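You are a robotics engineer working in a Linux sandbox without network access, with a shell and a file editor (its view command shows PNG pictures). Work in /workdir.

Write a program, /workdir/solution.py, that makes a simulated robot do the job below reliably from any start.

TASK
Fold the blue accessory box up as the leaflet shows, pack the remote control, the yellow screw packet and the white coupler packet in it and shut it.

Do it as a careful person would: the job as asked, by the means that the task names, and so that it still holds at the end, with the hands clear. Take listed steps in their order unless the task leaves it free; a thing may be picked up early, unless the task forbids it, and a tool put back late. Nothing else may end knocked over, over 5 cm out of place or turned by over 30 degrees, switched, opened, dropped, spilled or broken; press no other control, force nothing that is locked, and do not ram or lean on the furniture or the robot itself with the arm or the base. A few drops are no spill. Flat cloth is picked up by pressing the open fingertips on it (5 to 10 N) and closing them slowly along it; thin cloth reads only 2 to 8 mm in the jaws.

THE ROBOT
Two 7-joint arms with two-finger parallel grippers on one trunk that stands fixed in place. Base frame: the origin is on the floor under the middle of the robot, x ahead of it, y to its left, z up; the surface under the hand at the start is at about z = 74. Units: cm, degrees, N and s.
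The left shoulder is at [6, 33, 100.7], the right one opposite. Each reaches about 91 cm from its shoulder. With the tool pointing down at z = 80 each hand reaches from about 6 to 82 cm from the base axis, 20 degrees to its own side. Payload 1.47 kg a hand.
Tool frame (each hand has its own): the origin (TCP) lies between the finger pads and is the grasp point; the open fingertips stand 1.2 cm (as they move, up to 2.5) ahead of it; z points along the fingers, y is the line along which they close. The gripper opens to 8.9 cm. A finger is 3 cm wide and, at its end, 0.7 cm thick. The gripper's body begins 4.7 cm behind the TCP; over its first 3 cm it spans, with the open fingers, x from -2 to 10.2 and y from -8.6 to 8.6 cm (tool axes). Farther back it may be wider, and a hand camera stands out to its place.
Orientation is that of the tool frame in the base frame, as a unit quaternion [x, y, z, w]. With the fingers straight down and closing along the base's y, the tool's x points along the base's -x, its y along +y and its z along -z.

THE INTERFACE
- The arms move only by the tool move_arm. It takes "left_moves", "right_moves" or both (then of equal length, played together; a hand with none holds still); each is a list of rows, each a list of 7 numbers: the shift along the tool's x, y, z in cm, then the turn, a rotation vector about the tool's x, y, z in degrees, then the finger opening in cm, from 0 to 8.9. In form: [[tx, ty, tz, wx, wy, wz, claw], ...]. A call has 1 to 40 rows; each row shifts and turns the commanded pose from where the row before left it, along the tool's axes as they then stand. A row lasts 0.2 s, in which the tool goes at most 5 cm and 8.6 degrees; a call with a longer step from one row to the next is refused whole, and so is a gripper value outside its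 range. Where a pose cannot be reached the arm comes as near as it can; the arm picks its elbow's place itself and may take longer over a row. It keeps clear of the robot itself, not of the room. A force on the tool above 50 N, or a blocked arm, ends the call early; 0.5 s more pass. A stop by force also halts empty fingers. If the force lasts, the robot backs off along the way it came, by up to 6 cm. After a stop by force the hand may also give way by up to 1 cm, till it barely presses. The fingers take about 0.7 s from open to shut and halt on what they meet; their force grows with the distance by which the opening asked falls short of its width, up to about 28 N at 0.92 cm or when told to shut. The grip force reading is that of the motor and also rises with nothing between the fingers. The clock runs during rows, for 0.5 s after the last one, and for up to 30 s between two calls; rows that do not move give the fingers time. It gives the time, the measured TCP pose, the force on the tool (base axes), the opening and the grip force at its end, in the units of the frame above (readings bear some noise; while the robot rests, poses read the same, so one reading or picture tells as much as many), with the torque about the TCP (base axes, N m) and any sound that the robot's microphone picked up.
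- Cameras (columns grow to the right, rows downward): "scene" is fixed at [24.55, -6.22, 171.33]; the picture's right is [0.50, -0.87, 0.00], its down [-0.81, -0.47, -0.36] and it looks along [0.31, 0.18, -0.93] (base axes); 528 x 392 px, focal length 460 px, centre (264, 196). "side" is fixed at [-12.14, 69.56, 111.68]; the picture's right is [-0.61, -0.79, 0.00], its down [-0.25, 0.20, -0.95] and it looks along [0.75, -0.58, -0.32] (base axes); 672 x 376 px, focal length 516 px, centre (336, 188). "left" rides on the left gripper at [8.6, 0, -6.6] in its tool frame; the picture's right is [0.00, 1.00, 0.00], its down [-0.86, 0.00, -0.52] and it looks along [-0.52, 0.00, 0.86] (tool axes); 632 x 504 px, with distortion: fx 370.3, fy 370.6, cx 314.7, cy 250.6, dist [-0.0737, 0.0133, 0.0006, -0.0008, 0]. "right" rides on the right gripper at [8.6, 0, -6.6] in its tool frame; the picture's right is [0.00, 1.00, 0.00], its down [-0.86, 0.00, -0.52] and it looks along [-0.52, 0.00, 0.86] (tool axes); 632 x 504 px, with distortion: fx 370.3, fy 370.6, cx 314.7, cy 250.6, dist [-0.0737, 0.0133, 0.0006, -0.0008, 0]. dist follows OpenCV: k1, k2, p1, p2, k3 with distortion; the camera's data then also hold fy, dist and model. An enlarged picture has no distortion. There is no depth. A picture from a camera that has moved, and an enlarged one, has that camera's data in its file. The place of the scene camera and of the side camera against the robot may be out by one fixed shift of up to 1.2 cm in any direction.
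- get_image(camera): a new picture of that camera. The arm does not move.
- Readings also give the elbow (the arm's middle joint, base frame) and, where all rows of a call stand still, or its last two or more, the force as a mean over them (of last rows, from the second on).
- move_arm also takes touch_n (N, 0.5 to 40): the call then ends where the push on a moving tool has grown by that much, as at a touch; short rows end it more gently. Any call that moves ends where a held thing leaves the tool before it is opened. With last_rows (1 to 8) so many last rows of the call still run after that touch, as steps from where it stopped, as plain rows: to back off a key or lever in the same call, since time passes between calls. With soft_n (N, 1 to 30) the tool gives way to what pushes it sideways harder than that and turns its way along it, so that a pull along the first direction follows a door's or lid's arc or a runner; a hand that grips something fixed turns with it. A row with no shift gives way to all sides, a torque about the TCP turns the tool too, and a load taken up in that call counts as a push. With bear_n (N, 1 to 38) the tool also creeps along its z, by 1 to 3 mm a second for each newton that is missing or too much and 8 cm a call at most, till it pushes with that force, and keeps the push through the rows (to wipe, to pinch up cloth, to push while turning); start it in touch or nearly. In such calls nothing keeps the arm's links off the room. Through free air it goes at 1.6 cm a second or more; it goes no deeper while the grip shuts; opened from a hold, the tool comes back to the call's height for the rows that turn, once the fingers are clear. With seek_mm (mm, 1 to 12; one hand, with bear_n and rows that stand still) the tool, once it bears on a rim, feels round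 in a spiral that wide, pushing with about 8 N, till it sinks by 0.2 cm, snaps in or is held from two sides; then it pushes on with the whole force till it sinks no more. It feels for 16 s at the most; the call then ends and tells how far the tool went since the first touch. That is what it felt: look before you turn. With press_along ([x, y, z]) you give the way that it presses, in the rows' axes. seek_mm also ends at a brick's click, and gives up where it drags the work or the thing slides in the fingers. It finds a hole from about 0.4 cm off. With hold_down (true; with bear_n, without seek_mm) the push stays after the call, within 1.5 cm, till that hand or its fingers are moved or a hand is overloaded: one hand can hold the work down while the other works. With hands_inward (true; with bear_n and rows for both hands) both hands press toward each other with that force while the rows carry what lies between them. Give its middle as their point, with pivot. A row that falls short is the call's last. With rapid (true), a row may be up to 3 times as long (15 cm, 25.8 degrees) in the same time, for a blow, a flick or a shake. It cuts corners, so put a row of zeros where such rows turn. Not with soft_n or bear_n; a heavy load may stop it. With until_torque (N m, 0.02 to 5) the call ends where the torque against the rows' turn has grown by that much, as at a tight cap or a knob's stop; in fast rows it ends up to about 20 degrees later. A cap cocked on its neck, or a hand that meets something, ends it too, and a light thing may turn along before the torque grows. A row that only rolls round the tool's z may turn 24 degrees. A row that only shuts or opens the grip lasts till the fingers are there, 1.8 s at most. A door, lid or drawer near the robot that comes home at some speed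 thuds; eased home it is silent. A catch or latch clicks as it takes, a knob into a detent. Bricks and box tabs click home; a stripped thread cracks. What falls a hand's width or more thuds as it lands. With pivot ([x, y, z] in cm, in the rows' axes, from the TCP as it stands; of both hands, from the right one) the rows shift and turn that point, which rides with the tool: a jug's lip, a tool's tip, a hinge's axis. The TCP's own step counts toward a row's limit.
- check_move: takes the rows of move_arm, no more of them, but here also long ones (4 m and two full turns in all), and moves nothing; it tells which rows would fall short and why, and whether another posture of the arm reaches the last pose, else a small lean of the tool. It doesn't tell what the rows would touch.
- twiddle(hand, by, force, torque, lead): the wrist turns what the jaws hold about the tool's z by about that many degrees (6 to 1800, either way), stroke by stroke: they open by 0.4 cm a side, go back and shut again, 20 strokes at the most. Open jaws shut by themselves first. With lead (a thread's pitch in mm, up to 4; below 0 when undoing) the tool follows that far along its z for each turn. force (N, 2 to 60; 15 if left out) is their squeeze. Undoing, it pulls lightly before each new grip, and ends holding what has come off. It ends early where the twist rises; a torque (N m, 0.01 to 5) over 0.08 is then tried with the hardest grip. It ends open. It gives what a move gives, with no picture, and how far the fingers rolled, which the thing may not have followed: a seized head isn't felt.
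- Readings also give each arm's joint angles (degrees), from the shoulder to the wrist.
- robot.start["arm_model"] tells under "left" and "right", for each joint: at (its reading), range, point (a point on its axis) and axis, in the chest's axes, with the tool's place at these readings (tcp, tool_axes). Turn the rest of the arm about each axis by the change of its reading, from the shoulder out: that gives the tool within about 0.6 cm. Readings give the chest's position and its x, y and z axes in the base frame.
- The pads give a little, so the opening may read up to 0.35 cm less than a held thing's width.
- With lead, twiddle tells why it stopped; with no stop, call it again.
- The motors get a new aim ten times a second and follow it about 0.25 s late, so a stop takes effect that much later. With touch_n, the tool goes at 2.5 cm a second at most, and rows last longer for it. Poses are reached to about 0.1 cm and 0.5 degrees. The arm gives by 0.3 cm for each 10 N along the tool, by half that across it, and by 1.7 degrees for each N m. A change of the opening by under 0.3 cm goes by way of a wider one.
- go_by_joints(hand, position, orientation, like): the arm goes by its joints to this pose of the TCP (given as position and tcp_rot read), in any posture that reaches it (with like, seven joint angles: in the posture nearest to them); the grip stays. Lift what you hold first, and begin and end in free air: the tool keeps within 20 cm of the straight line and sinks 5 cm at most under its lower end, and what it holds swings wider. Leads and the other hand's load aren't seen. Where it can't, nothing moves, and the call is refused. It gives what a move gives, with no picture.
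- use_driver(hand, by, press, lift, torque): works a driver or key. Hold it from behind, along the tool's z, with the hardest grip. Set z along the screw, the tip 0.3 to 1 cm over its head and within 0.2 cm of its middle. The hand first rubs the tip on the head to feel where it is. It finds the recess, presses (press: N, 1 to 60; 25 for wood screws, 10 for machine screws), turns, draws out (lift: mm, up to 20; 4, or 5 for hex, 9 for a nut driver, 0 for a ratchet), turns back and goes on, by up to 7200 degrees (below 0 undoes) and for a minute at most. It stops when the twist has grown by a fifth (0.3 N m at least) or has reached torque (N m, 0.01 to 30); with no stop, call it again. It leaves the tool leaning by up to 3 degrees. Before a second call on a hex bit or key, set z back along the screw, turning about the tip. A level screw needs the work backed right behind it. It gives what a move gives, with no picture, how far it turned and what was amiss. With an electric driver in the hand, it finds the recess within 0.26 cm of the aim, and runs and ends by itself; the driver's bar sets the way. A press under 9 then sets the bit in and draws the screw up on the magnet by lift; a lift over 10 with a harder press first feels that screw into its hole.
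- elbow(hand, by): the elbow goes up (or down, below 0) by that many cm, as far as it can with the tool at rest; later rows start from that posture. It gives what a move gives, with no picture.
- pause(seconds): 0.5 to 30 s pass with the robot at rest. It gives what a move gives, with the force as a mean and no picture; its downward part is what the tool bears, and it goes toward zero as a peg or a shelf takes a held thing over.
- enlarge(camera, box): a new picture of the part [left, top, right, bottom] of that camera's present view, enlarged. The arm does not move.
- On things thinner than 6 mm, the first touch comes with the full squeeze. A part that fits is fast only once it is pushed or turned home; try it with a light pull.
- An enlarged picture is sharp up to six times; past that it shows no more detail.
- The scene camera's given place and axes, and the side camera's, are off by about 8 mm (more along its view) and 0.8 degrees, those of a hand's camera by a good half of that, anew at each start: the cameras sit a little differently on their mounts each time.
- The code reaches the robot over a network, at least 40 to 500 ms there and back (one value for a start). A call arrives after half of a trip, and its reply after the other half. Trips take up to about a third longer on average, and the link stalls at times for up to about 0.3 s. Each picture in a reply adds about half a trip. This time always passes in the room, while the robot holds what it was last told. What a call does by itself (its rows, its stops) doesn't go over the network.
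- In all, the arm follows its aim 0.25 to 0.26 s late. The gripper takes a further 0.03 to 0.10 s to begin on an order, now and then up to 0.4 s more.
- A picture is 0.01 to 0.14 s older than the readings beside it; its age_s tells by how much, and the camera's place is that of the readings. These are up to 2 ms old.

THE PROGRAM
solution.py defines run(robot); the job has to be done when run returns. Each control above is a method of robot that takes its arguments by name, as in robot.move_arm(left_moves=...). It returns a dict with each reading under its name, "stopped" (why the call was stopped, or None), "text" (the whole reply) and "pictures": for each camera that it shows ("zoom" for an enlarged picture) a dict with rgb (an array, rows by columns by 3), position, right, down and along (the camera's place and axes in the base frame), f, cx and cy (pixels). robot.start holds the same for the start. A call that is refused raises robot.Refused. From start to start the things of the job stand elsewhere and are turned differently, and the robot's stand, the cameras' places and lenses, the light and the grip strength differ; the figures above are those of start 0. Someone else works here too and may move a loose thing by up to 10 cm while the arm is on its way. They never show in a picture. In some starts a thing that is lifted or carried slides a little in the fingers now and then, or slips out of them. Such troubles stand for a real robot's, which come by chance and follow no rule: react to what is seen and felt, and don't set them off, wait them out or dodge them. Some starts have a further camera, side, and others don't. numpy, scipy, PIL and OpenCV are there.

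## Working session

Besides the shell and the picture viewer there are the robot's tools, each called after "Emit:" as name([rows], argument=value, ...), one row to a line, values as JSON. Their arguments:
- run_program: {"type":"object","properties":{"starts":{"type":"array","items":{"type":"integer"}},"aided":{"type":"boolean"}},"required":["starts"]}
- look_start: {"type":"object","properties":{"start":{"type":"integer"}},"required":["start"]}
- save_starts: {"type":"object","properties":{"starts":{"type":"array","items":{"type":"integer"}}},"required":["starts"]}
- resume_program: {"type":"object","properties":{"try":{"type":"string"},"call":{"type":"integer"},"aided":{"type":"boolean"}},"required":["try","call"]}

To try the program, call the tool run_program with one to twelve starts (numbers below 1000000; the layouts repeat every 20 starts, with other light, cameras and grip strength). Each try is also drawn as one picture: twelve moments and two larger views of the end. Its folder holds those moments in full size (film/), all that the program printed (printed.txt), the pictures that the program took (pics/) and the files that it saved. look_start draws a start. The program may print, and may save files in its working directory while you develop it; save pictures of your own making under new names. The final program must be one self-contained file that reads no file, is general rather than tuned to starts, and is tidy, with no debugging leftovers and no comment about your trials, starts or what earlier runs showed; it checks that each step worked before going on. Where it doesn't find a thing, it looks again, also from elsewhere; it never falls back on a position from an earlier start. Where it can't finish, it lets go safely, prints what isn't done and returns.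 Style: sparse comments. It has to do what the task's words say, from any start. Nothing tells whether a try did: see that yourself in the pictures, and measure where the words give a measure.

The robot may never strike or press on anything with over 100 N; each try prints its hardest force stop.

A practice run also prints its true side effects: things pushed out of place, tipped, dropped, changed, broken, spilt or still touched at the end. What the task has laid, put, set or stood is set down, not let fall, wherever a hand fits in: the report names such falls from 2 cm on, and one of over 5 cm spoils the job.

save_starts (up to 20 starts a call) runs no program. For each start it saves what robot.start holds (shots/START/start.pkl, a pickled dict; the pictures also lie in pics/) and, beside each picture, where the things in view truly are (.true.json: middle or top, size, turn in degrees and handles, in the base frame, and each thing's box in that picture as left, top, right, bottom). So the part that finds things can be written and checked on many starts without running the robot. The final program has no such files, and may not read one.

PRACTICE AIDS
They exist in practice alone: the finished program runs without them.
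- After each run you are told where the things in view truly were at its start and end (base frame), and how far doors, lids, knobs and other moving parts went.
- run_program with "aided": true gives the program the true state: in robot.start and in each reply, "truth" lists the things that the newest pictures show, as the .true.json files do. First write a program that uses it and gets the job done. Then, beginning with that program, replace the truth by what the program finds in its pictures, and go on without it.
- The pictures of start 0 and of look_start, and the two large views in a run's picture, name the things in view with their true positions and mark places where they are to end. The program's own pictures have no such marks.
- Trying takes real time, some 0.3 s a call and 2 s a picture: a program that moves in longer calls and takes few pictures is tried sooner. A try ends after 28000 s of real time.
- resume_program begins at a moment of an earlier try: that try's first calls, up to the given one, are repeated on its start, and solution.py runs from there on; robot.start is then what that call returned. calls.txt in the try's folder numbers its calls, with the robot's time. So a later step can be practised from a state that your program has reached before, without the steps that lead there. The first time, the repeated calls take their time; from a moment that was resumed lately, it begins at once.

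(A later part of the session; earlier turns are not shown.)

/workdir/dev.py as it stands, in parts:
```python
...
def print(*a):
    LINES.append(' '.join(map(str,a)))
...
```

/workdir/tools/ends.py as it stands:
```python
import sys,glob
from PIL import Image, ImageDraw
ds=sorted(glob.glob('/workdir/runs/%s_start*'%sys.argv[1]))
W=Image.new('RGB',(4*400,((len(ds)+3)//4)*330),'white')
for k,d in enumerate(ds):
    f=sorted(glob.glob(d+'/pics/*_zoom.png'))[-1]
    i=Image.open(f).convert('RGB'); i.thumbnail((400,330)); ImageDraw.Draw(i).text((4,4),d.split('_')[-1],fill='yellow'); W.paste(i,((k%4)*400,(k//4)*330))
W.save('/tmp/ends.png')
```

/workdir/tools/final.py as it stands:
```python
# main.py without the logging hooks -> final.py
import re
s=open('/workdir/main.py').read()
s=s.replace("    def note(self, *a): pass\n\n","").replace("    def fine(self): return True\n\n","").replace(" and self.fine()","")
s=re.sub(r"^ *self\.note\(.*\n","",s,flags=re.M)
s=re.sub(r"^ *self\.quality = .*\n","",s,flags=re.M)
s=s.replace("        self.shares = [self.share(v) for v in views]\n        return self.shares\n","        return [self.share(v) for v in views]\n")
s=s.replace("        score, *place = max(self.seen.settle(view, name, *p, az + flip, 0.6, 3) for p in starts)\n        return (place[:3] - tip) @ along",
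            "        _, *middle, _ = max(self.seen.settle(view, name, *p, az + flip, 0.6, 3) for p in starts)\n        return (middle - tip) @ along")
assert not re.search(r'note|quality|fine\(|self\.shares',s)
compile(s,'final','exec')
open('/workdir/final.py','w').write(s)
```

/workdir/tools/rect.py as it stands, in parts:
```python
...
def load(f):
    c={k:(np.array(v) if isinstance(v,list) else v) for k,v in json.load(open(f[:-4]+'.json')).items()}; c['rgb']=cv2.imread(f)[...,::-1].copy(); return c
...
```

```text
truly, at the start (base frame, cm): blue accessory box middle [38.7, 15.6, 74.1], turned -89.0 degrees; remote control middle [59.8, -2.4, 75.8], turned -82.0 degrees; blue accessory box inside top [39.1, 15.6, 74.3], turned -89.0 degrees; yellow screw packet middle [60.9, -9.7, 75.8], turned -82.0 degrees; white coupler packet middle [62.0, -17.1, 75.8], turned -82.0 degrees; blue accessory box back wall middle [48.5, 15.8, 74.1], turned to -0.0 degrees (shut 90.0, open 0.0); blue accessory box left outer wall middle [38.4, 29.1, 74.1], turned to 0.0 degrees (shut 90.0, open 0.0); blue accessory box left back ear middle [48.1, 28.1, 74.1], turned to 0.0 degrees (shut 90.0, open 0.0); blue accessory box left wall top middle [38.3, 33.1, 74.1], turned to 0.0 degrees (shut 90.0, open 0.0); blue accessory box front wall middle [28.9, 15.4, 74.1], turned to 0.0 degrees (shut 90.0, open 0.0); blue accessory box left front ear middle [28.7, 27.7, 74.1], turned to -0.0 degrees (shut 90.0, open 0.0); blue accessory box lid middle [58.1, 16.0, 74.1], turned to -0.0 degrees (shut 90.0, open 0.0); blue accessory box left inner wall middle [38.2, 37.0, 74.1], turned to 0.0 degrees (shut 90.0, open 0.0); blue accessory box left lid wing middle [57.9, 27.5, 74.1], turned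 to 0.0 degrees (shut 90.0, open 0.0); blue accessory box right inner wall middle [39.1, -5.8, 74.1], turned to 0.0 degrees (shut 90.0, open 0.0); blue accessory box right back ear middle [48.6, 3.6, 74.1], turned to 0.0 degrees (shut 90.0, open 0.0)
truly, at the end (base frame, cm): blue accessory box middle [42.5, 14.6, 74.1], turned -93.0 degrees; remote control middle [42.8, 14.4, 75.1], turned -93.0 degrees; blue accessory box inside top [42.9, 14.6, 74.3], turned -93.0 degrees; yellow screw packet middle [42.9, 20.1, 75.1], turned -94.0 degrees; white coupler packet middle [42.3, 9.0, 75.1], turned -92.0 degrees; red t-shirt middle [37.0, -37.0, 77.3]; grey washing basket middle [38.0, -37.6, 76.0], turned -90.0 degrees; blue accessory box left wall top middle [43.1, 24.1, 81.4], turned to 92.8 degrees (shut 90.0, open 0.0); blue accessory box left front ear middle [39.6, 24.3, 77.7], turned to 89.6 degrees (shut 90.0, open 0.0); blue accessory box left lid wing middle [43.0, 23.3, 78.8], turned to 89.1 degrees (shut 90.0, open 0.0); blue accessory box left outer wall middle [43.1, 24.4, 77.8], turned to 89.6 degrees (shut 90.0, open 0.0); blue accessory box left inner wall middle [43.0, 23.7, 77.8], turned to 86.6 degrees (shut 90.0, open 0.0); blue accessory box left back ear middle [46.4, 23.9, 77.6], turned to 89.6 degrees (shut 90.0, open 0.0); teal t-shirt middle [62.4, 60.1, 77.2]; blue accessory box lid middle [42.6, 14.6, 81.6], turned to 87.9 degrees (shut 90.0, open 0.0); blue accessory box tuck flap middle [36.6, 14.9, 78.4], turned to 91.8 degrees (shut 90.0, open 0.0)
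truly, parts that move: blue accessory box back wall turns from 90 (shut) to 0 (open) degrees: -0 at the start, -0.1 to 136.7 on the way, 91 at the end; blue accessory box left outer wall turns from 90 (shut) to 0 (open) degrees: 0 at the start, -1.3 to 90.3 on the way, 89.6 at the end; blue accessory box left back ear turns from 90 (shut) to 0 (open) degrees: 0 at the start, -0.4 to 151.2 on the way, 89.6 at the end; blue accessory box left wall top turns from 90 (shut) to 0 (open) degrees: 0 at the start, 0 to 99.8 on the way, 92.8 at the end; blue accessory box front wall turns from 90 (shut) to 0 (open) degrees: 0 at the start, -26.4 to 135.4 on the way, 89.3 at the end; blue accessory box left front ear turns from 90 (shut) to 0 (open) degrees: -0 at the start, -1.4 to 163 on the way, 89.6 at the end; blue accessory box lid turns from 90 (shut) to 0 (open) degrees: -0 at the start, -2.2 to 87.9 on the way, 87.9 at the end; blue accessory box left inner wall turns from 90 (shut) to 0 (open) degrees: 0 at the start, 0 to 109.7 on the way, 86.6 at the end
The box is folded, packed and shut.

start 126: the program ran to its end; ended at 859 s after 380 calls; force stops 0; side effects: none; picture: runs/061_start126/film.png
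truly, at the start (base frame, cm): blue accessory box middle [47.3, 22.8, 74.1], turned -74.0 degrees; remote control middle [73.4, 7.6, 75.8], turned -85.0 degrees; blue accessory box inside top [47.7, 22.9, 74.3], turned -74.0 degrees; yellow screw packet middle [74.0, 0.3, 75.8], turned -85.0 degrees; white coupler packet middle [74.6, -7.2, 75.8], turned -85.0 degrees; blue accessory box front wall middle [37.9, 20.0, 74.1], turned to 0.0 degrees (shut 90.0, open 0.0); red t-shirt middle [52.0, -27.0, 77.3]; blue accessory box left front ear middle [34.5, 31.8, 74.1], turned to -0.0 degrees (shut 90.0, open 0.0); blue accessory box right inner wall middle [53.3, 2.2, 74.1], turned to 0.0 degrees (shut 90.0, open 0.0); blue accessory box right front ear middle [41.4, 8.3, 74.1], turned to -0.0 degrees (shut 90.0, open 0.0); blue accessory box left outer wall middle [43.5, 35.7, 74.1], turned to 0.0 degrees (shut 90.0, open 0.0); grey washing basket middle [53.0, -27.6, 76.0], turned -90.0 degrees; blue accessory box right outer wall middle [51.1, 9.8, 74.1], turned to 0.0 degrees (shut 90.0, open 0.0); blue accessory box back wall middle [56.7, 25.5, 74.1], turned to -0.0 degrees (shut 90.0, open 0.0); blue accessory box right wall top middle [52.2, 6.0, 74.1], turned to 0.0 degrees (shut 90.0, open 0.0); blue accessory box left wall top middle [42.4, 39.5, 74.1], turned to 0.0 degrees (shut 90.0, open 0.0)
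truly, at the end (base frame, cm): blue accessory box middle [41.6, 15.2, 74.1], turned -92.0 degrees; remote control middle [42.0, 15.1, 75.1], turned -92.0 degrees; blue accessory box inside top [42.0, 15.2, 74.3], turned -92.0 degrees; yellow screw packet middle [42.3, 20.7, 75.1], turned -93.0 degrees; white coupler packet middle [41.9, 9.3, 75.1], turned -89.0 degrees; red t-shirt middle [52.0, -27.0, 77.3]; blue accessory box left wall top middle [42.0, 24.7, 81.4], turned to 92.3 degrees (shut 90.0, open 0.0); grey washing basket middle [53.0, -27.6, 76.0], turned -90.0 degrees; blue accessory box left front ear middle [38.6, 24.8, 77.7], turned to 89.5 degrees (shut 90.0, open 0.0); blue accessory box left outer wall middle [42.0, 25.0, 77.8], turned to 89.6 degrees (shut 90.0, open 0.0); blue accessory box left lid wing middle [42.0, 23.9, 78.6], turned to 89.2 degrees (shut 90.0, open 0.0); blue accessory box left inner wall middle [42.0, 24.3, 77.8], turned to 87.1 degrees (shut 90.0, open 0.0); blue accessory box left back ear middle [45.3, 24.6, 77.6], turned to 89.6 degrees (shut 90.0, open 0.0); blue accessory box lid middle [41.6, 15.2, 81.4], turned to 89.8 degrees (shut 90.0, open 0.0); blue accessory box tuck flap middle [35.7, 15.4, 78.0], turned to 89.9 degrees (shut 90.0, open 0.0); blue accessory box front wall middle [35.4, 15.5, 77.8], turned to 89.3 degrees (shut 90.0, open 0.0)
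truly, parts that move: blue accessory box front wall turns from 90 (shut) to 0 (open) degrees: 0 at the start, -25.1 to 135.6 on the way, 89.3 at the end; blue accessory box left front ear turns from 90 (shut) to 0 (open) degrees: -0 at the start, -1.7 to 166.1 on the way, 89.5 at the end; blue accessory box right inner wall turns from 90 (shut) to 0 (open) degrees: 0 at the start, 0 to 99.6 on the way, 87 at the end; blue accessory box right front ear turns from 90 (shut) to 0 (open) degrees: -0 at the start, -6.9 to 166.3 on the way, 89.5 at the end; blue accessory box left outer wall turns from 90 (shut) to 0 (open) degrees: 0 at the start, -1.1 to 90.3 on the way, 89.6 at the end; blue accessory box right outer wall turns from 90 (shut) to 0 (open) degrees: 0 at the start, -0.7 to 90.3 on the way, 89.6 at the end; blue accessory box back wall turns from 90 (shut) to 0 (open) degrees: -0 at the start, -0.1 to 136.4 on the way, 91 at the end; blue accessory box right wall top turns from 90 (shut) to 0 (open) degrees: 0 at the start, 0 to 99 on the way, 92.4 at the end
The box is folded, packed and shut.

start 127: the program ran to its end; ended at 825 s after 369 calls; force stops 0; side effects: none; picture: runs/061_start127/film.png
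truly, at the start (base frame, cm): blue accessory box middle [42.0, 26.8, 74.1], turned -87.0 degrees; remote control middle [61.0, 1.6, 75.8], turned -90.0 degrees; blue accessory box inside top [42.4, 26.8, 74.3], turned -87.0 degrees; yellow screw packet middle [61.0, -5.8, 75.8], turned -90.0 degrees; white coupler packet middle [61.0, -13.3, 75.8], turned -90.0 degrees; blue accessory box left outer wall middle [41.1, 40.2, 74.1], turned to 0.0 degrees (shut 90.0, open 0.0); blue accessory box left back ear middle [50.9, 39.6, 74.1], turned to 0.0 degrees (shut 90.0, open 0.0); blue accessory box left wall top middle [40.9, 44.2, 74.1], turned to 0.0 degrees (shut 90.0, open 0.0); blue accessory box back wall middle [51.8, 27.4, 74.1], turned to -0.0 degrees (shut 90.0, open 0.0); blue accessory box left front ear middle [31.6, 38.4, 74.1], turned to -0.0 degrees (shut 90.0, open 0.0); blue accessory box left inner wall middle [40.7, 48.1, 74.1], turned to 0.0 degrees (shut 90.0, open 0.0); blue accessory box front wall middle [32.2, 26.2, 74.1], turned to 0.0 degrees (shut 90.0, open 0.0); goods board middle [60.0, -5.8, 74.5], turned -90.0 degrees; blue accessory box left lid wing middle [60.7, 39.4, 74.1], turned to 0.0 degrees (shut 90.0, open 0.0); blue accessory box right inner wall middle [43.2, 5.4, 74.1], turned to 0.0 degrees (shut 90.0, open 0.0); blue accessory box lid middle [61.4, 27.9, 74.1], turned to -0.0 degrees (shut 90.0, open 0.0)
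truly, at the end (base frame, cm): blue accessory box middle [42.5, 15.1, 74.1], turned -90.0 degrees; remote control middle [42.9, 15.1, 75.1], turned -90.0 degrees; blue accessory box inside top [42.9, 15.1, 74.3], turned -90.0 degrees; yellow screw packet middle [42.7, 20.1, 75.1], turned -90.0 degrees; white coupler packet middle [43.1, 9.6, 75.1], turned -85.0 degrees; red t-shirt middle [42.0, -32.0, 77.3]; grey washing basket middle [43.0, -32.6, 76.0], turned -90.0 degrees; blue accessory box left wall top middle [42.5, 24.7, 81.4], turned to 92.5 degrees (shut 90.0, open 0.0); blue accessory box left front ear middle [39.1, 24.7, 77.7], turned to 89.5 degrees (shut 90.0, open 0.0); blue accessory box left outer wall middle [42.5, 25.0, 77.8], turned to 89.6 degrees (shut 90.0, open 0.0); blue accessory box left lid wing middle [42.5, 23.9, 78.7], turned to 89.2 degrees (shut 90.0, open 0.0); blue accessory box left inner wall middle [42.5, 24.3, 77.8], turned to 86.9 degrees (shut 90.0, open 0.0); blue accessory box left back ear middle [45.8, 24.6, 77.6], turned to 89.6 degrees (shut 90.0, open 0.0); blue accessory box lid middle [42.5, 15.1, 81.4], turned to 89.1 degrees (shut 90.0, open 0.0); blue accessory box tuck flap middle [36.6, 15.2, 78.1], turned to 90.6 degrees (shut 90.0, open 0.0); blue accessory box front wall middle [36.3, 15.2, 77.8], turned to 89.3 degrees (shut 90.0, open 0.0)
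truly, parts that move: blue accessory box left outer wall turns from 90 (shut) to 0 (open) degrees: 0 at the start, -0.7 to 90.3 on the way, 89.6 at the end; blue accessory box left back ear turns from 90 (shut) to 0 (open) degrees: 0 at the start, -0.1 to 151.7 on the way, 89.6 at the end; blue accessory box left wall top turns from 90 (shut) to 0 (open) degrees: 0 at the start, 0 to 98.8 on the way, 92.5 at the end; blue accessory box back wall turns from 90 (shut) to 0 (open) degrees: -0 at the start, -0.1 to 135.9 on the way, 91 at the end; blue accessory box left front ear turns from 90 (shut) to 0 (open) degrees: -0 at the start, -0.9 to 167.6 on the way, 89.5 at the end; blue accessory box left inner wall turns from 90 (shut) to 0 (open) degrees: 0 at the start, 0 to 103.9 on the way, 86.9 at the end; blue accessory box front wall turns from 90 (shut) to 0 (open) degrees: 0 at the start, -23.8 to 135 on the way, 89.3 at the end; blue accessory box left lid wing turns from 90 (shut) to 0 (open) degrees: 0 at the start, 0 to 164 on the way, 89.2 at the end
The box is folded, packed and shut.

start 130: the program ran to its end; ended at 915 s after 360 calls; force stops 1, the hardest at 50 N; side effects: none; picture: runs/061_start130/film.png
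truly, at the start (base frame, cm): blue accessory box middle [36.5, 18.9, 74.1], turned -80.0 degrees; remote control middle [56.0, -3.4, 75.8], turned -90.0 degrees; blue accessory box inside top [36.9, 19.0, 74.3], turned -80.0 degrees; yellow screw packet middle [56.0, -10.8, 75.8], turned -90.0 degrees; white coupler packet middle [56.0, -18.3, 75.8], turned -90.0 degrees; blue accessory box left outer wall middle [34.0, 32.2, 74.1], turned to 0.0 degrees (shut 90.0, open 0.0); blue accessory box back wall middle [46.1, 20.7, 74.1], turned to -0.0 degrees (shut 90.0, open 0.0); blue accessory box left back ear middle [43.8, 32.7, 74.1], turned to 0.0 degrees (shut 90.0, open 0.0); goods board middle [55.0, -10.8, 74.5], turned -90.0 degrees; blue accessory box left wall top middle [33.3, 36.1, 74.1], turned to 0.0 degrees (shut 90.0, open 0.0); blue accessory box right inner wall middle [40.3, -2.1, 74.1], turned to 0.0 degrees (shut 90.0, open 0.0); blue accessory box front wall middle [26.8, 17.2, 74.1], turned to 0.0 degrees (shut 90.0, open 0.0); blue accessory box left front ear middle [24.7, 29.2, 74.1], turned to -0.0 degrees (shut 90.0, open 0.0); blue accessory box left inner wall middle [32.6, 40.0, 74.1], turned to 0.0 degrees (shut 90.0, open 0.0); blue accessory box right wall top middle [39.6, 1.7, 74.1], turned to 0.0 degrees (shut 90.0, open 0.0); blue accessory box left lid wing middle [53.5, 33.7, 74.1], turned to 0.0 degrees (shut 90.0, open 0.0)
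truly, at the end (base frame, cm): blue accessory box middle [39.8, 14.6, 74.1], turned -94.0 degrees; remote control middle [40.1, 14.7, 75.1], turned -94.0 degrees; blue accessory box inside top [40.2, 14.6, 74.3], turned -94.0 degrees; yellow screw packet middle [40.6, 20.3, 75.1], turned -96.0 degrees; white coupler packet middle [40.2, 8.8, 75.1], turned -83.0 degrees; red t-shirt middle [37.0, -37.0, 77.3]; grey washing basket middle [38.0, -37.6, 76.0], turned -90.0 degrees; blue accessory box left wall top middle [40.5, 24.1, 81.4], turned to 91.5 degrees (shut 90.0, open 0.0); blue accessory box left outer wall middle [40.5, 24.5, 77.8], turned to 89.6 degrees (shut 90.0, open 0.0); blue accessory box left front ear middle [37.0, 24.4, 77.8], turned to 89.5 degrees (shut 90.0, open 0.0); blue accessory box left lid wing middle [40.5, 23.3, 78.6], turned to 89.2 degrees (shut 90.0, open 0.0); blue accessory box left inner wall middle [40.5, 23.7, 77.8], turned to 87.9 degrees (shut 90.0, open 0.0); blue accessory box left back ear middle [43.8, 23.9, 77.6], turned to 89.6 degrees (shut 90.0, open 0.0); goods board middle [55.0, -10.8, 74.5], turned -90.0 degrees; teal t-shirt middle [62.4, 60.1, 77.2]; blue accessory box lid middle [39.8, 14.6, 81.3], turned to 90.0 degrees (shut 90.0, open 0.0)
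truly, parts that move: blue accessory box left outer wall turns from 90 (shut) to 0 (open) degrees: 0 at the start, -1.2 to 90.3 on the way, 89.6 at the end; blue accessory box back wall turns from 90 (shut) to 0 (open) degrees: -0 at the start, -0.1 to 136.5 on the way, 91 at the end; blue accessory box left back ear turns from 90 (shut) to 0 (open) degrees: 0 at the start, -0.3 to 150.8 on the way, 89.6 at the end; blue accessory box left wall top turns from 90 (shut) to 0 (open) degrees: 0 at the start, 0 to 99.3 on the way, 91.5 at the end; blue accessory box right inner wall turns from 90 (shut) to 0 (open) degrees: 0 at the start, 0 to 109.9 on the way, 89.5 at the end; blue accessory box front wall turns from 90 (shut) to 0 (open) degrees: 0 at the start, -25.5 to 135.3 on the way, 88 at the end; blue accessory box left front ear turns from 90 (shut) to 0 (open) degrees: -0 at the start, -1.3 to 165 on the way, 89.5 at the end; blue accessory box left inner wall turns from 90 (shut) to 0 (open) degrees: 0 at the start, 0 to 107.9 on the way, 87.9 at the end
The box is folded, packed and shut.
```

```bash
cd /workdir && cmp solution.py final.py && echo same && wc -l solution.py && python tools/ends.py 061; ls; grep -n "open(\|pickle\|truth\|imwrite\|\.save" solution.py
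```

```text
same
1279 solution.py
__pycache__
dev.py
final.py
lib.py
main.py
p0.py
p1.py
p2.py
p3.py
pics
runs
shots
sight.py
solution.py
start0
tools
```

View /tmp/ends.png

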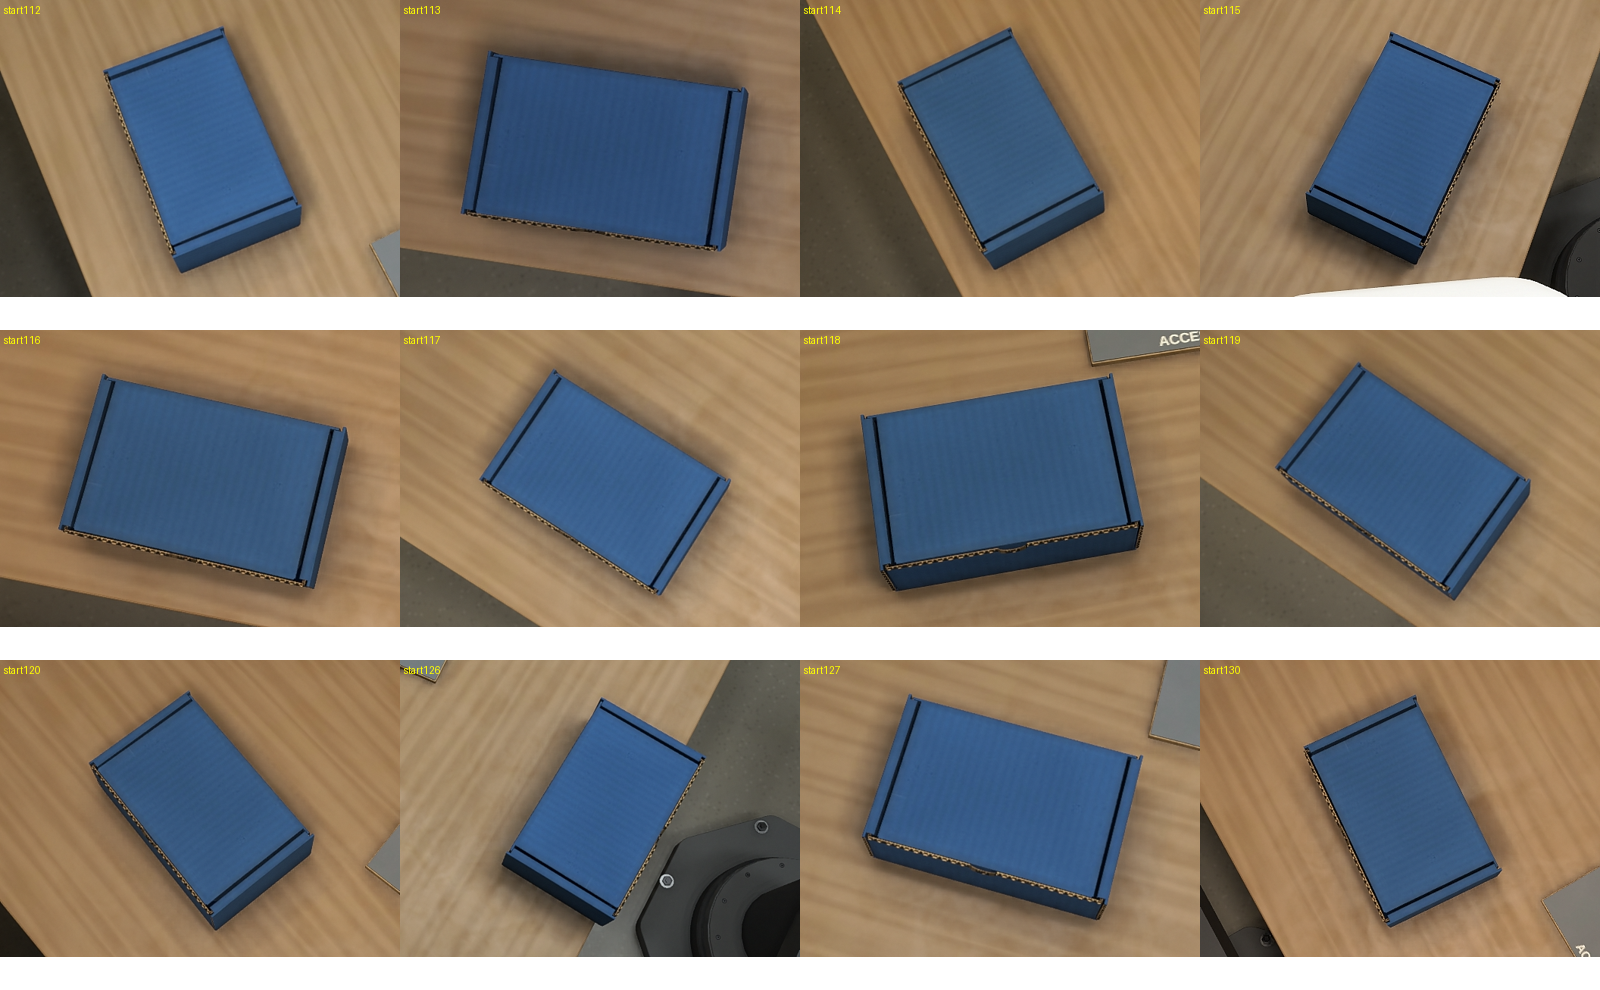

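```bash
cd /workdir && ls runs | tail -20; d=$(ls -d runs/061* | head -1); ls $d; for d in runs/061*; do echo "== $d"; ls $d | head -20 | tr '\n' ' '; echo; done | head -40
```

```text
060_start52
060_start73
060_start74
060_start75
060_start76
060_start77
060_start78
060_start79
061_start112
061_start113
061_start114
061_start115
061_start116
061_start117
061_start118
061_start119
061_start120
061_start126
061_start127
061_start130
calls.txt
film
film.png
pics
printed.txt
solution.py
== runs/061_start112
calls.txt film film.png pics printed.txt solution.py 
== runs/061_start113
calls.txt film film.png pics printed.txt solution.py 
== runs/061_start114
calls.txt film film.png pics printed.txt solution.py 
== runs/061_start115
calls.txt film film.png pics printed.txt solution.py 
== runs/061_start116
calls.txt film film.png pics printed.txt solution.py 
== runs/061_start117
calls.txt film film.png pics printed.txt solution.py 
== runs/061_start118
calls.txt film film.png pics printed.txt solution.py 
== runs/061_start119
calls.txt film film.png pics printed.txt solution.py 
== runs/061_start120
calls.txt film film.png pics printed.txt solution.py 
== runs/061_start126
calls.txt film film.png pics printed.txt solution.py 
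== runs/061_start127
calls.txt film film.png pics printed.txt solution.py 
== runs/061_start130
calls.txt film film.png pics printed.txt solution.py 
```

```bash
cd /workdir && cmp runs/061_start126/solution.py solution.py && echo same_as_run; for d in runs/061*; do echo "== $d $(wc -l < $d/calls.txt) calls"; cat $d/printed.txt | cut -c1-300 | head -8; done; ls runs/061_start126/film; head -8 runs/061_start113/calls.txt | cut -c1-250; grep -n -i "force\|stop\|left the\|slip" runs/061_start113/calls.txt | cut -c1-220 | head -20
```

```text
same_as_run
== runs/061_start112 363 calls
The box is folded, packed and shut.
== runs/061_start113 359 calls
The box is folded, packed and shut.
== runs/061_start114 362 calls
The box is folded, packed and shut.
== runs/061_start115 380 calls
The box is folded, packed and shut.
== runs/061_start116 355 calls
The box is folded, packed and shut.
== runs/061_start117 355 calls
The box is folded, packed and shut.
== runs/061_start118 363 calls
The box is folded, packed and shut.
== runs/061_start119 360 calls
The box is folded, packed and shut.
== runs/061_start120 354 calls
The box is folded, packed and shut.
== runs/061_start126 380 calls
The box is folded, packed and shut.
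== runs/061_start127 369 calls
The box is folded, packed and shut.
== runs/061_start130 360 calls
The box is folded, packed and shut.
00_0s.png
01_38s.png
02_66s.png
03_107s.png
04_154s.png
05_216s.png
06_274s.png
07_380s.png
08_527s.png
09_697s.png
10_773s.png
11_859s.png
1 3.6 s go_by_joints
2 7.7 s go_by_joints
3 8.7 s go_by_joints
4 8.9 s get_image
5 9.6 s enlarge
6 12.8 s move_arm
7 13.1 s get_image
8 18.8 s move_arm
```

View /workdir/runs/061_start126/film.png

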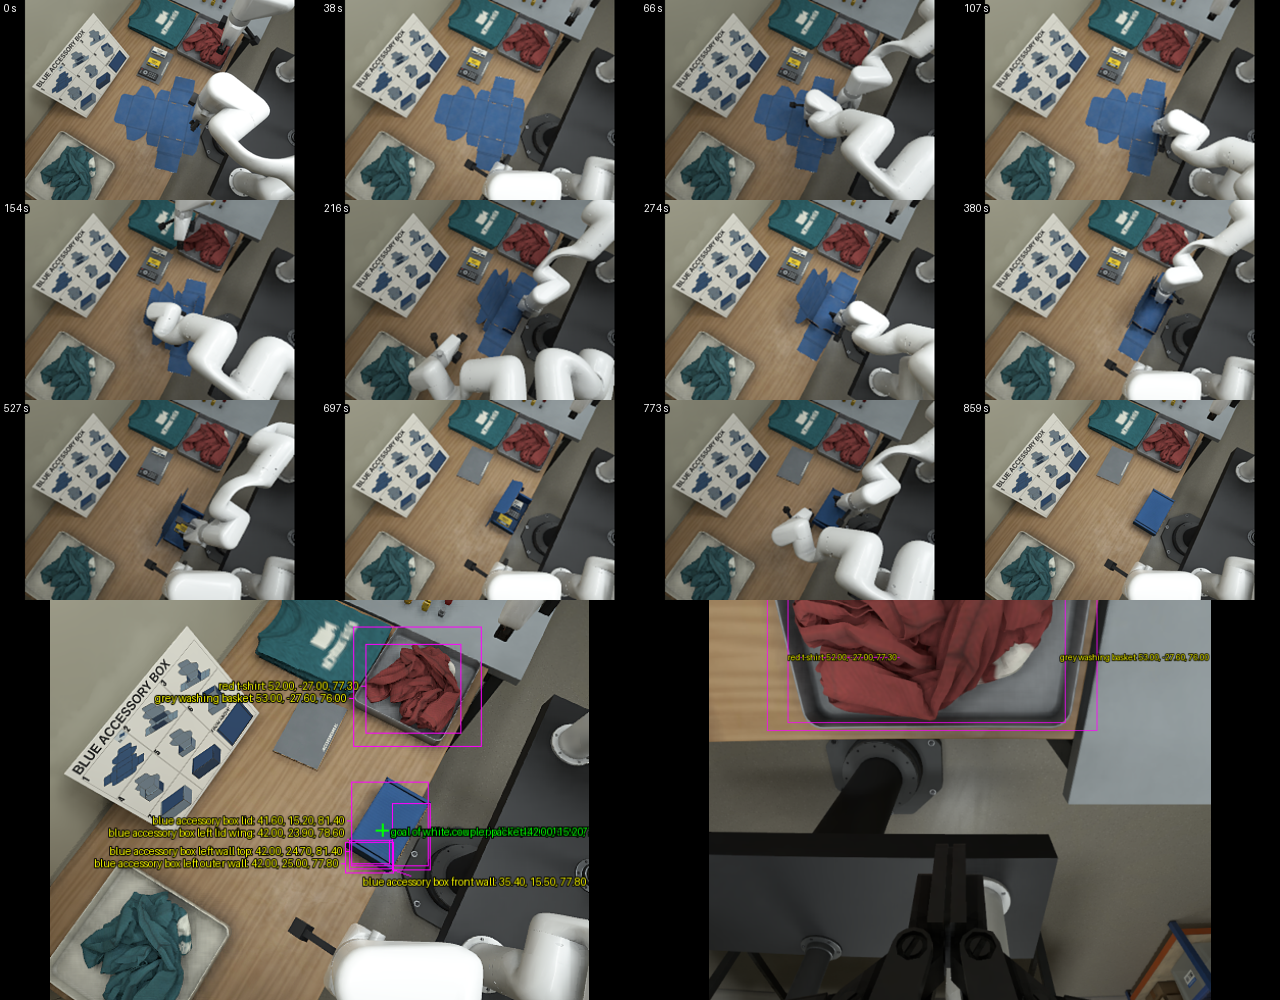

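```bash
cd /workdir && ls runs/061_start126/pics | grep -i scene | head; ls runs/061_start126/pics | tail -6; f=$(ls runs/061_start126/pics/*scene.json | head -1); cat $f; echo; grep -n -i "edge\|brink" solution.py | head -30
```

```text
000_scene.json
000_scene.png
005_scene.json
005_scene.png
409_zoom.json
409_zoom.png
419_zoom.json
419_zoom.png
427_zoom.json
427_zoom.png
{"position": [45.57, 42.47, 171.39], "right": [-0.8741, -0.4858, 0.0], "down": [-0.4631, 0.8333, -0.3017], "along": [0.1466, -0.2638, -0.9534], "f": 363.5, "cx": 264.0, "cy": 196.0, "age_s": 0.105}
94:    """Each panel's parent and outline; the outline's closing edge is the crease to the parent."""
608:    def pry(self, s, edge, inward, radius, az, lean, force, top):
609:        """Bends a flat panel up by the friction of the shut fingers on its edge, and lets it spring back."""
611:            p = np.array([*edge, z]) + radius * inward + (radius - deep) * (sin(a) * Z - cos(a) * inward)
618:        # The blank may lie so near the table's edge that the fingers find nothing under them.
```

View /workdir/runs/061_start126/film/11_859s.png

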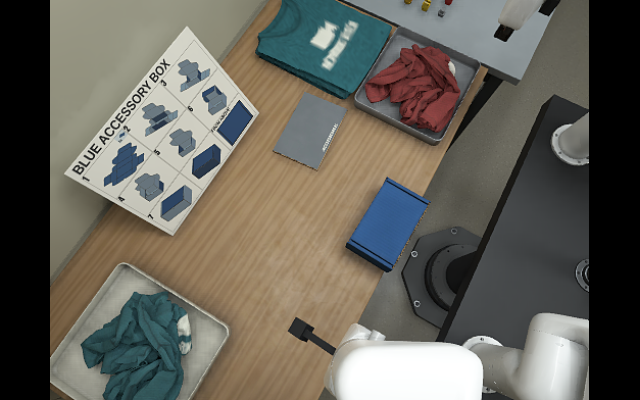

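```bash
cd /workdir && python -c "
import json,numpy as np
c=json.load(open('runs/061_start126/pics/000_scene.json'))
P,r,d,a=[np.array(c[k]) for k in ('position','right','down','along')]
s=392/400
def at(u,v,z):
    u=(u-50.5)*s; v=v*s
    w=a+r*(u-c['cx'])/c['f']+d*(v-c['cy'])/c['f']
    return (P+w*(z-P[2])/w[2]).round(1)
print('table edge',at(440,163,74),at(424,194,74),at(381,278,74),at(362,315,74))
print('lid corners',at(431,203,81.4),at(390,270,81.4),at(387,178,81.4),at(349,240,81.4))
"; sed -n '/def pack/,/^    def shut/p' solution.py | head -150
```

```text
table edge [ 36.  -10.7  74. ] [36.2 -0.  74. ] [36.5 26.3 74. ] [36.6 36.8 74. ]
lid corners [34.4  4.6 81.4] [36.1 24.8 81.4] [47.1  3.9 81.4] [48.1 23.1 81.4]
    def packed(self, name):
        """Looks for one of the goods in the box."""
        self.free({-1: self.route(pose([-3, -2, 13], 0, (-25, 0), 8.9))})
        view = self.view('right')
        place = self.seen.find(view, name, self.origin, 9, [TABLE + CARD, TABLE + CARD + 1.6])
        self.goods.pop(name, None)
        if place is not None and self.inside(place):
            self.goods[name] = place
        return name in self.goods

    def pack(self):
        self.spot_goods(GOODS)
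        for name, s in zip(GOODS, (1, -1, 0)):
            for attempt in range(5):
                if self.lower(name, s):
                    self.release(name, s)
                    break
                # What has slipped into the box is laid down anew if the fingers fit round it.
                if self.packed(name):
                    grip = self.grip_for(name)[0]
                    if attempt > 1 or abs(grip[1]) > 3.3 or abs(grip[3]) > 20:
                        break
            else:
                raise GiveUp(f'the {name} did not get into the box')
            self.park(-1)

    def lid_hinge(self, stand):
        return np.array([HALF_U + BACK_H * cos(stand), 0, 0.15 + BACK_H * sin(stand)])

    def flap(self, s, stand):
        up = X * cos(stand) + Z * sin(stand)
        crease = self.lid_hinge(stand) + LID * up
        grip = turned(pose(crease + [0, s * 4.5, 4.2], 180 + 270 * s, (0, s * 63)), crease, Y, 90 - stand)
        rest = max(0, self.seen['flap'])
        start = turned(grip, crease, -Y, rest)
        self.free({s: [drawn_back(start, 14, 6), moved(start, gap=6)]})
        self.go({s: start}, rest=3)
        self.go({s: [turned(grip, crease, -Y, a) for a in range(10, 111, 10) if a > rest]}, rest=2)
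        self.go({s: [turned(grip, crease, -Y, a) for a in range(100, 59, -10)]})
        self.free({s: [moved(self.at(s), gap=3), drawn_back(self.at(s), 14, 3)]})
        self.seen['flap'] = 57

    def wing(self, s, stand):
        """Pushes a wing round and squeezes it towards the lid, so far that it springs back to square."""
        crease = self.lid_hinge(stand) + 7 * (X * cos(stand) + Z * sin(stand)) + s * 8.7 * Y
        az, lean = 180 + 90 * s, (0, s * 65)
        x = tool_axes(az, lean)[:, 0]

        def push(a, room=None, off=0.0):
            out = X * cos(a) + s * Y * sin(a)
            p = crease + 4.3 * (s * Y * cos(a) - X * sin(a)) + (0.15 + off) * out
            p += (FINGER * max(0, cos(a)) * X + 1.5 * abs(x[1]) * s * Y)
            gap = 0 if room is None else crease[0] + 0.15 + room - p[0]
            return pose(p + gap / 2 * X, az, lean, gap)

        first = np.clip(self.seen[HAND[s] + ' wing'] - 15, 0, 60)
        self.free({s: [drawn_back(push(first, off=2), 10), push(first, off=2)]})
        self.go({s: [push(a) for a in np.linspace(first, 90, 7)]}, step=1.2)
        self.go({s: [push(90, 1.2), push(105, 1.2), push(120, 1), push(135, 0.5), push(150, 0), push(165, 0)]}, step=0.7, rest=5)
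        self.free({s: [push(135, 0.5), push(110, 1.2), push(90, 1.2), drawn_back(push(90, 1.2), 10)]}, step=2)
        self.seen[HAND[s] + ' wing'] = 88

    def shut(self, s, stand, bend):
```

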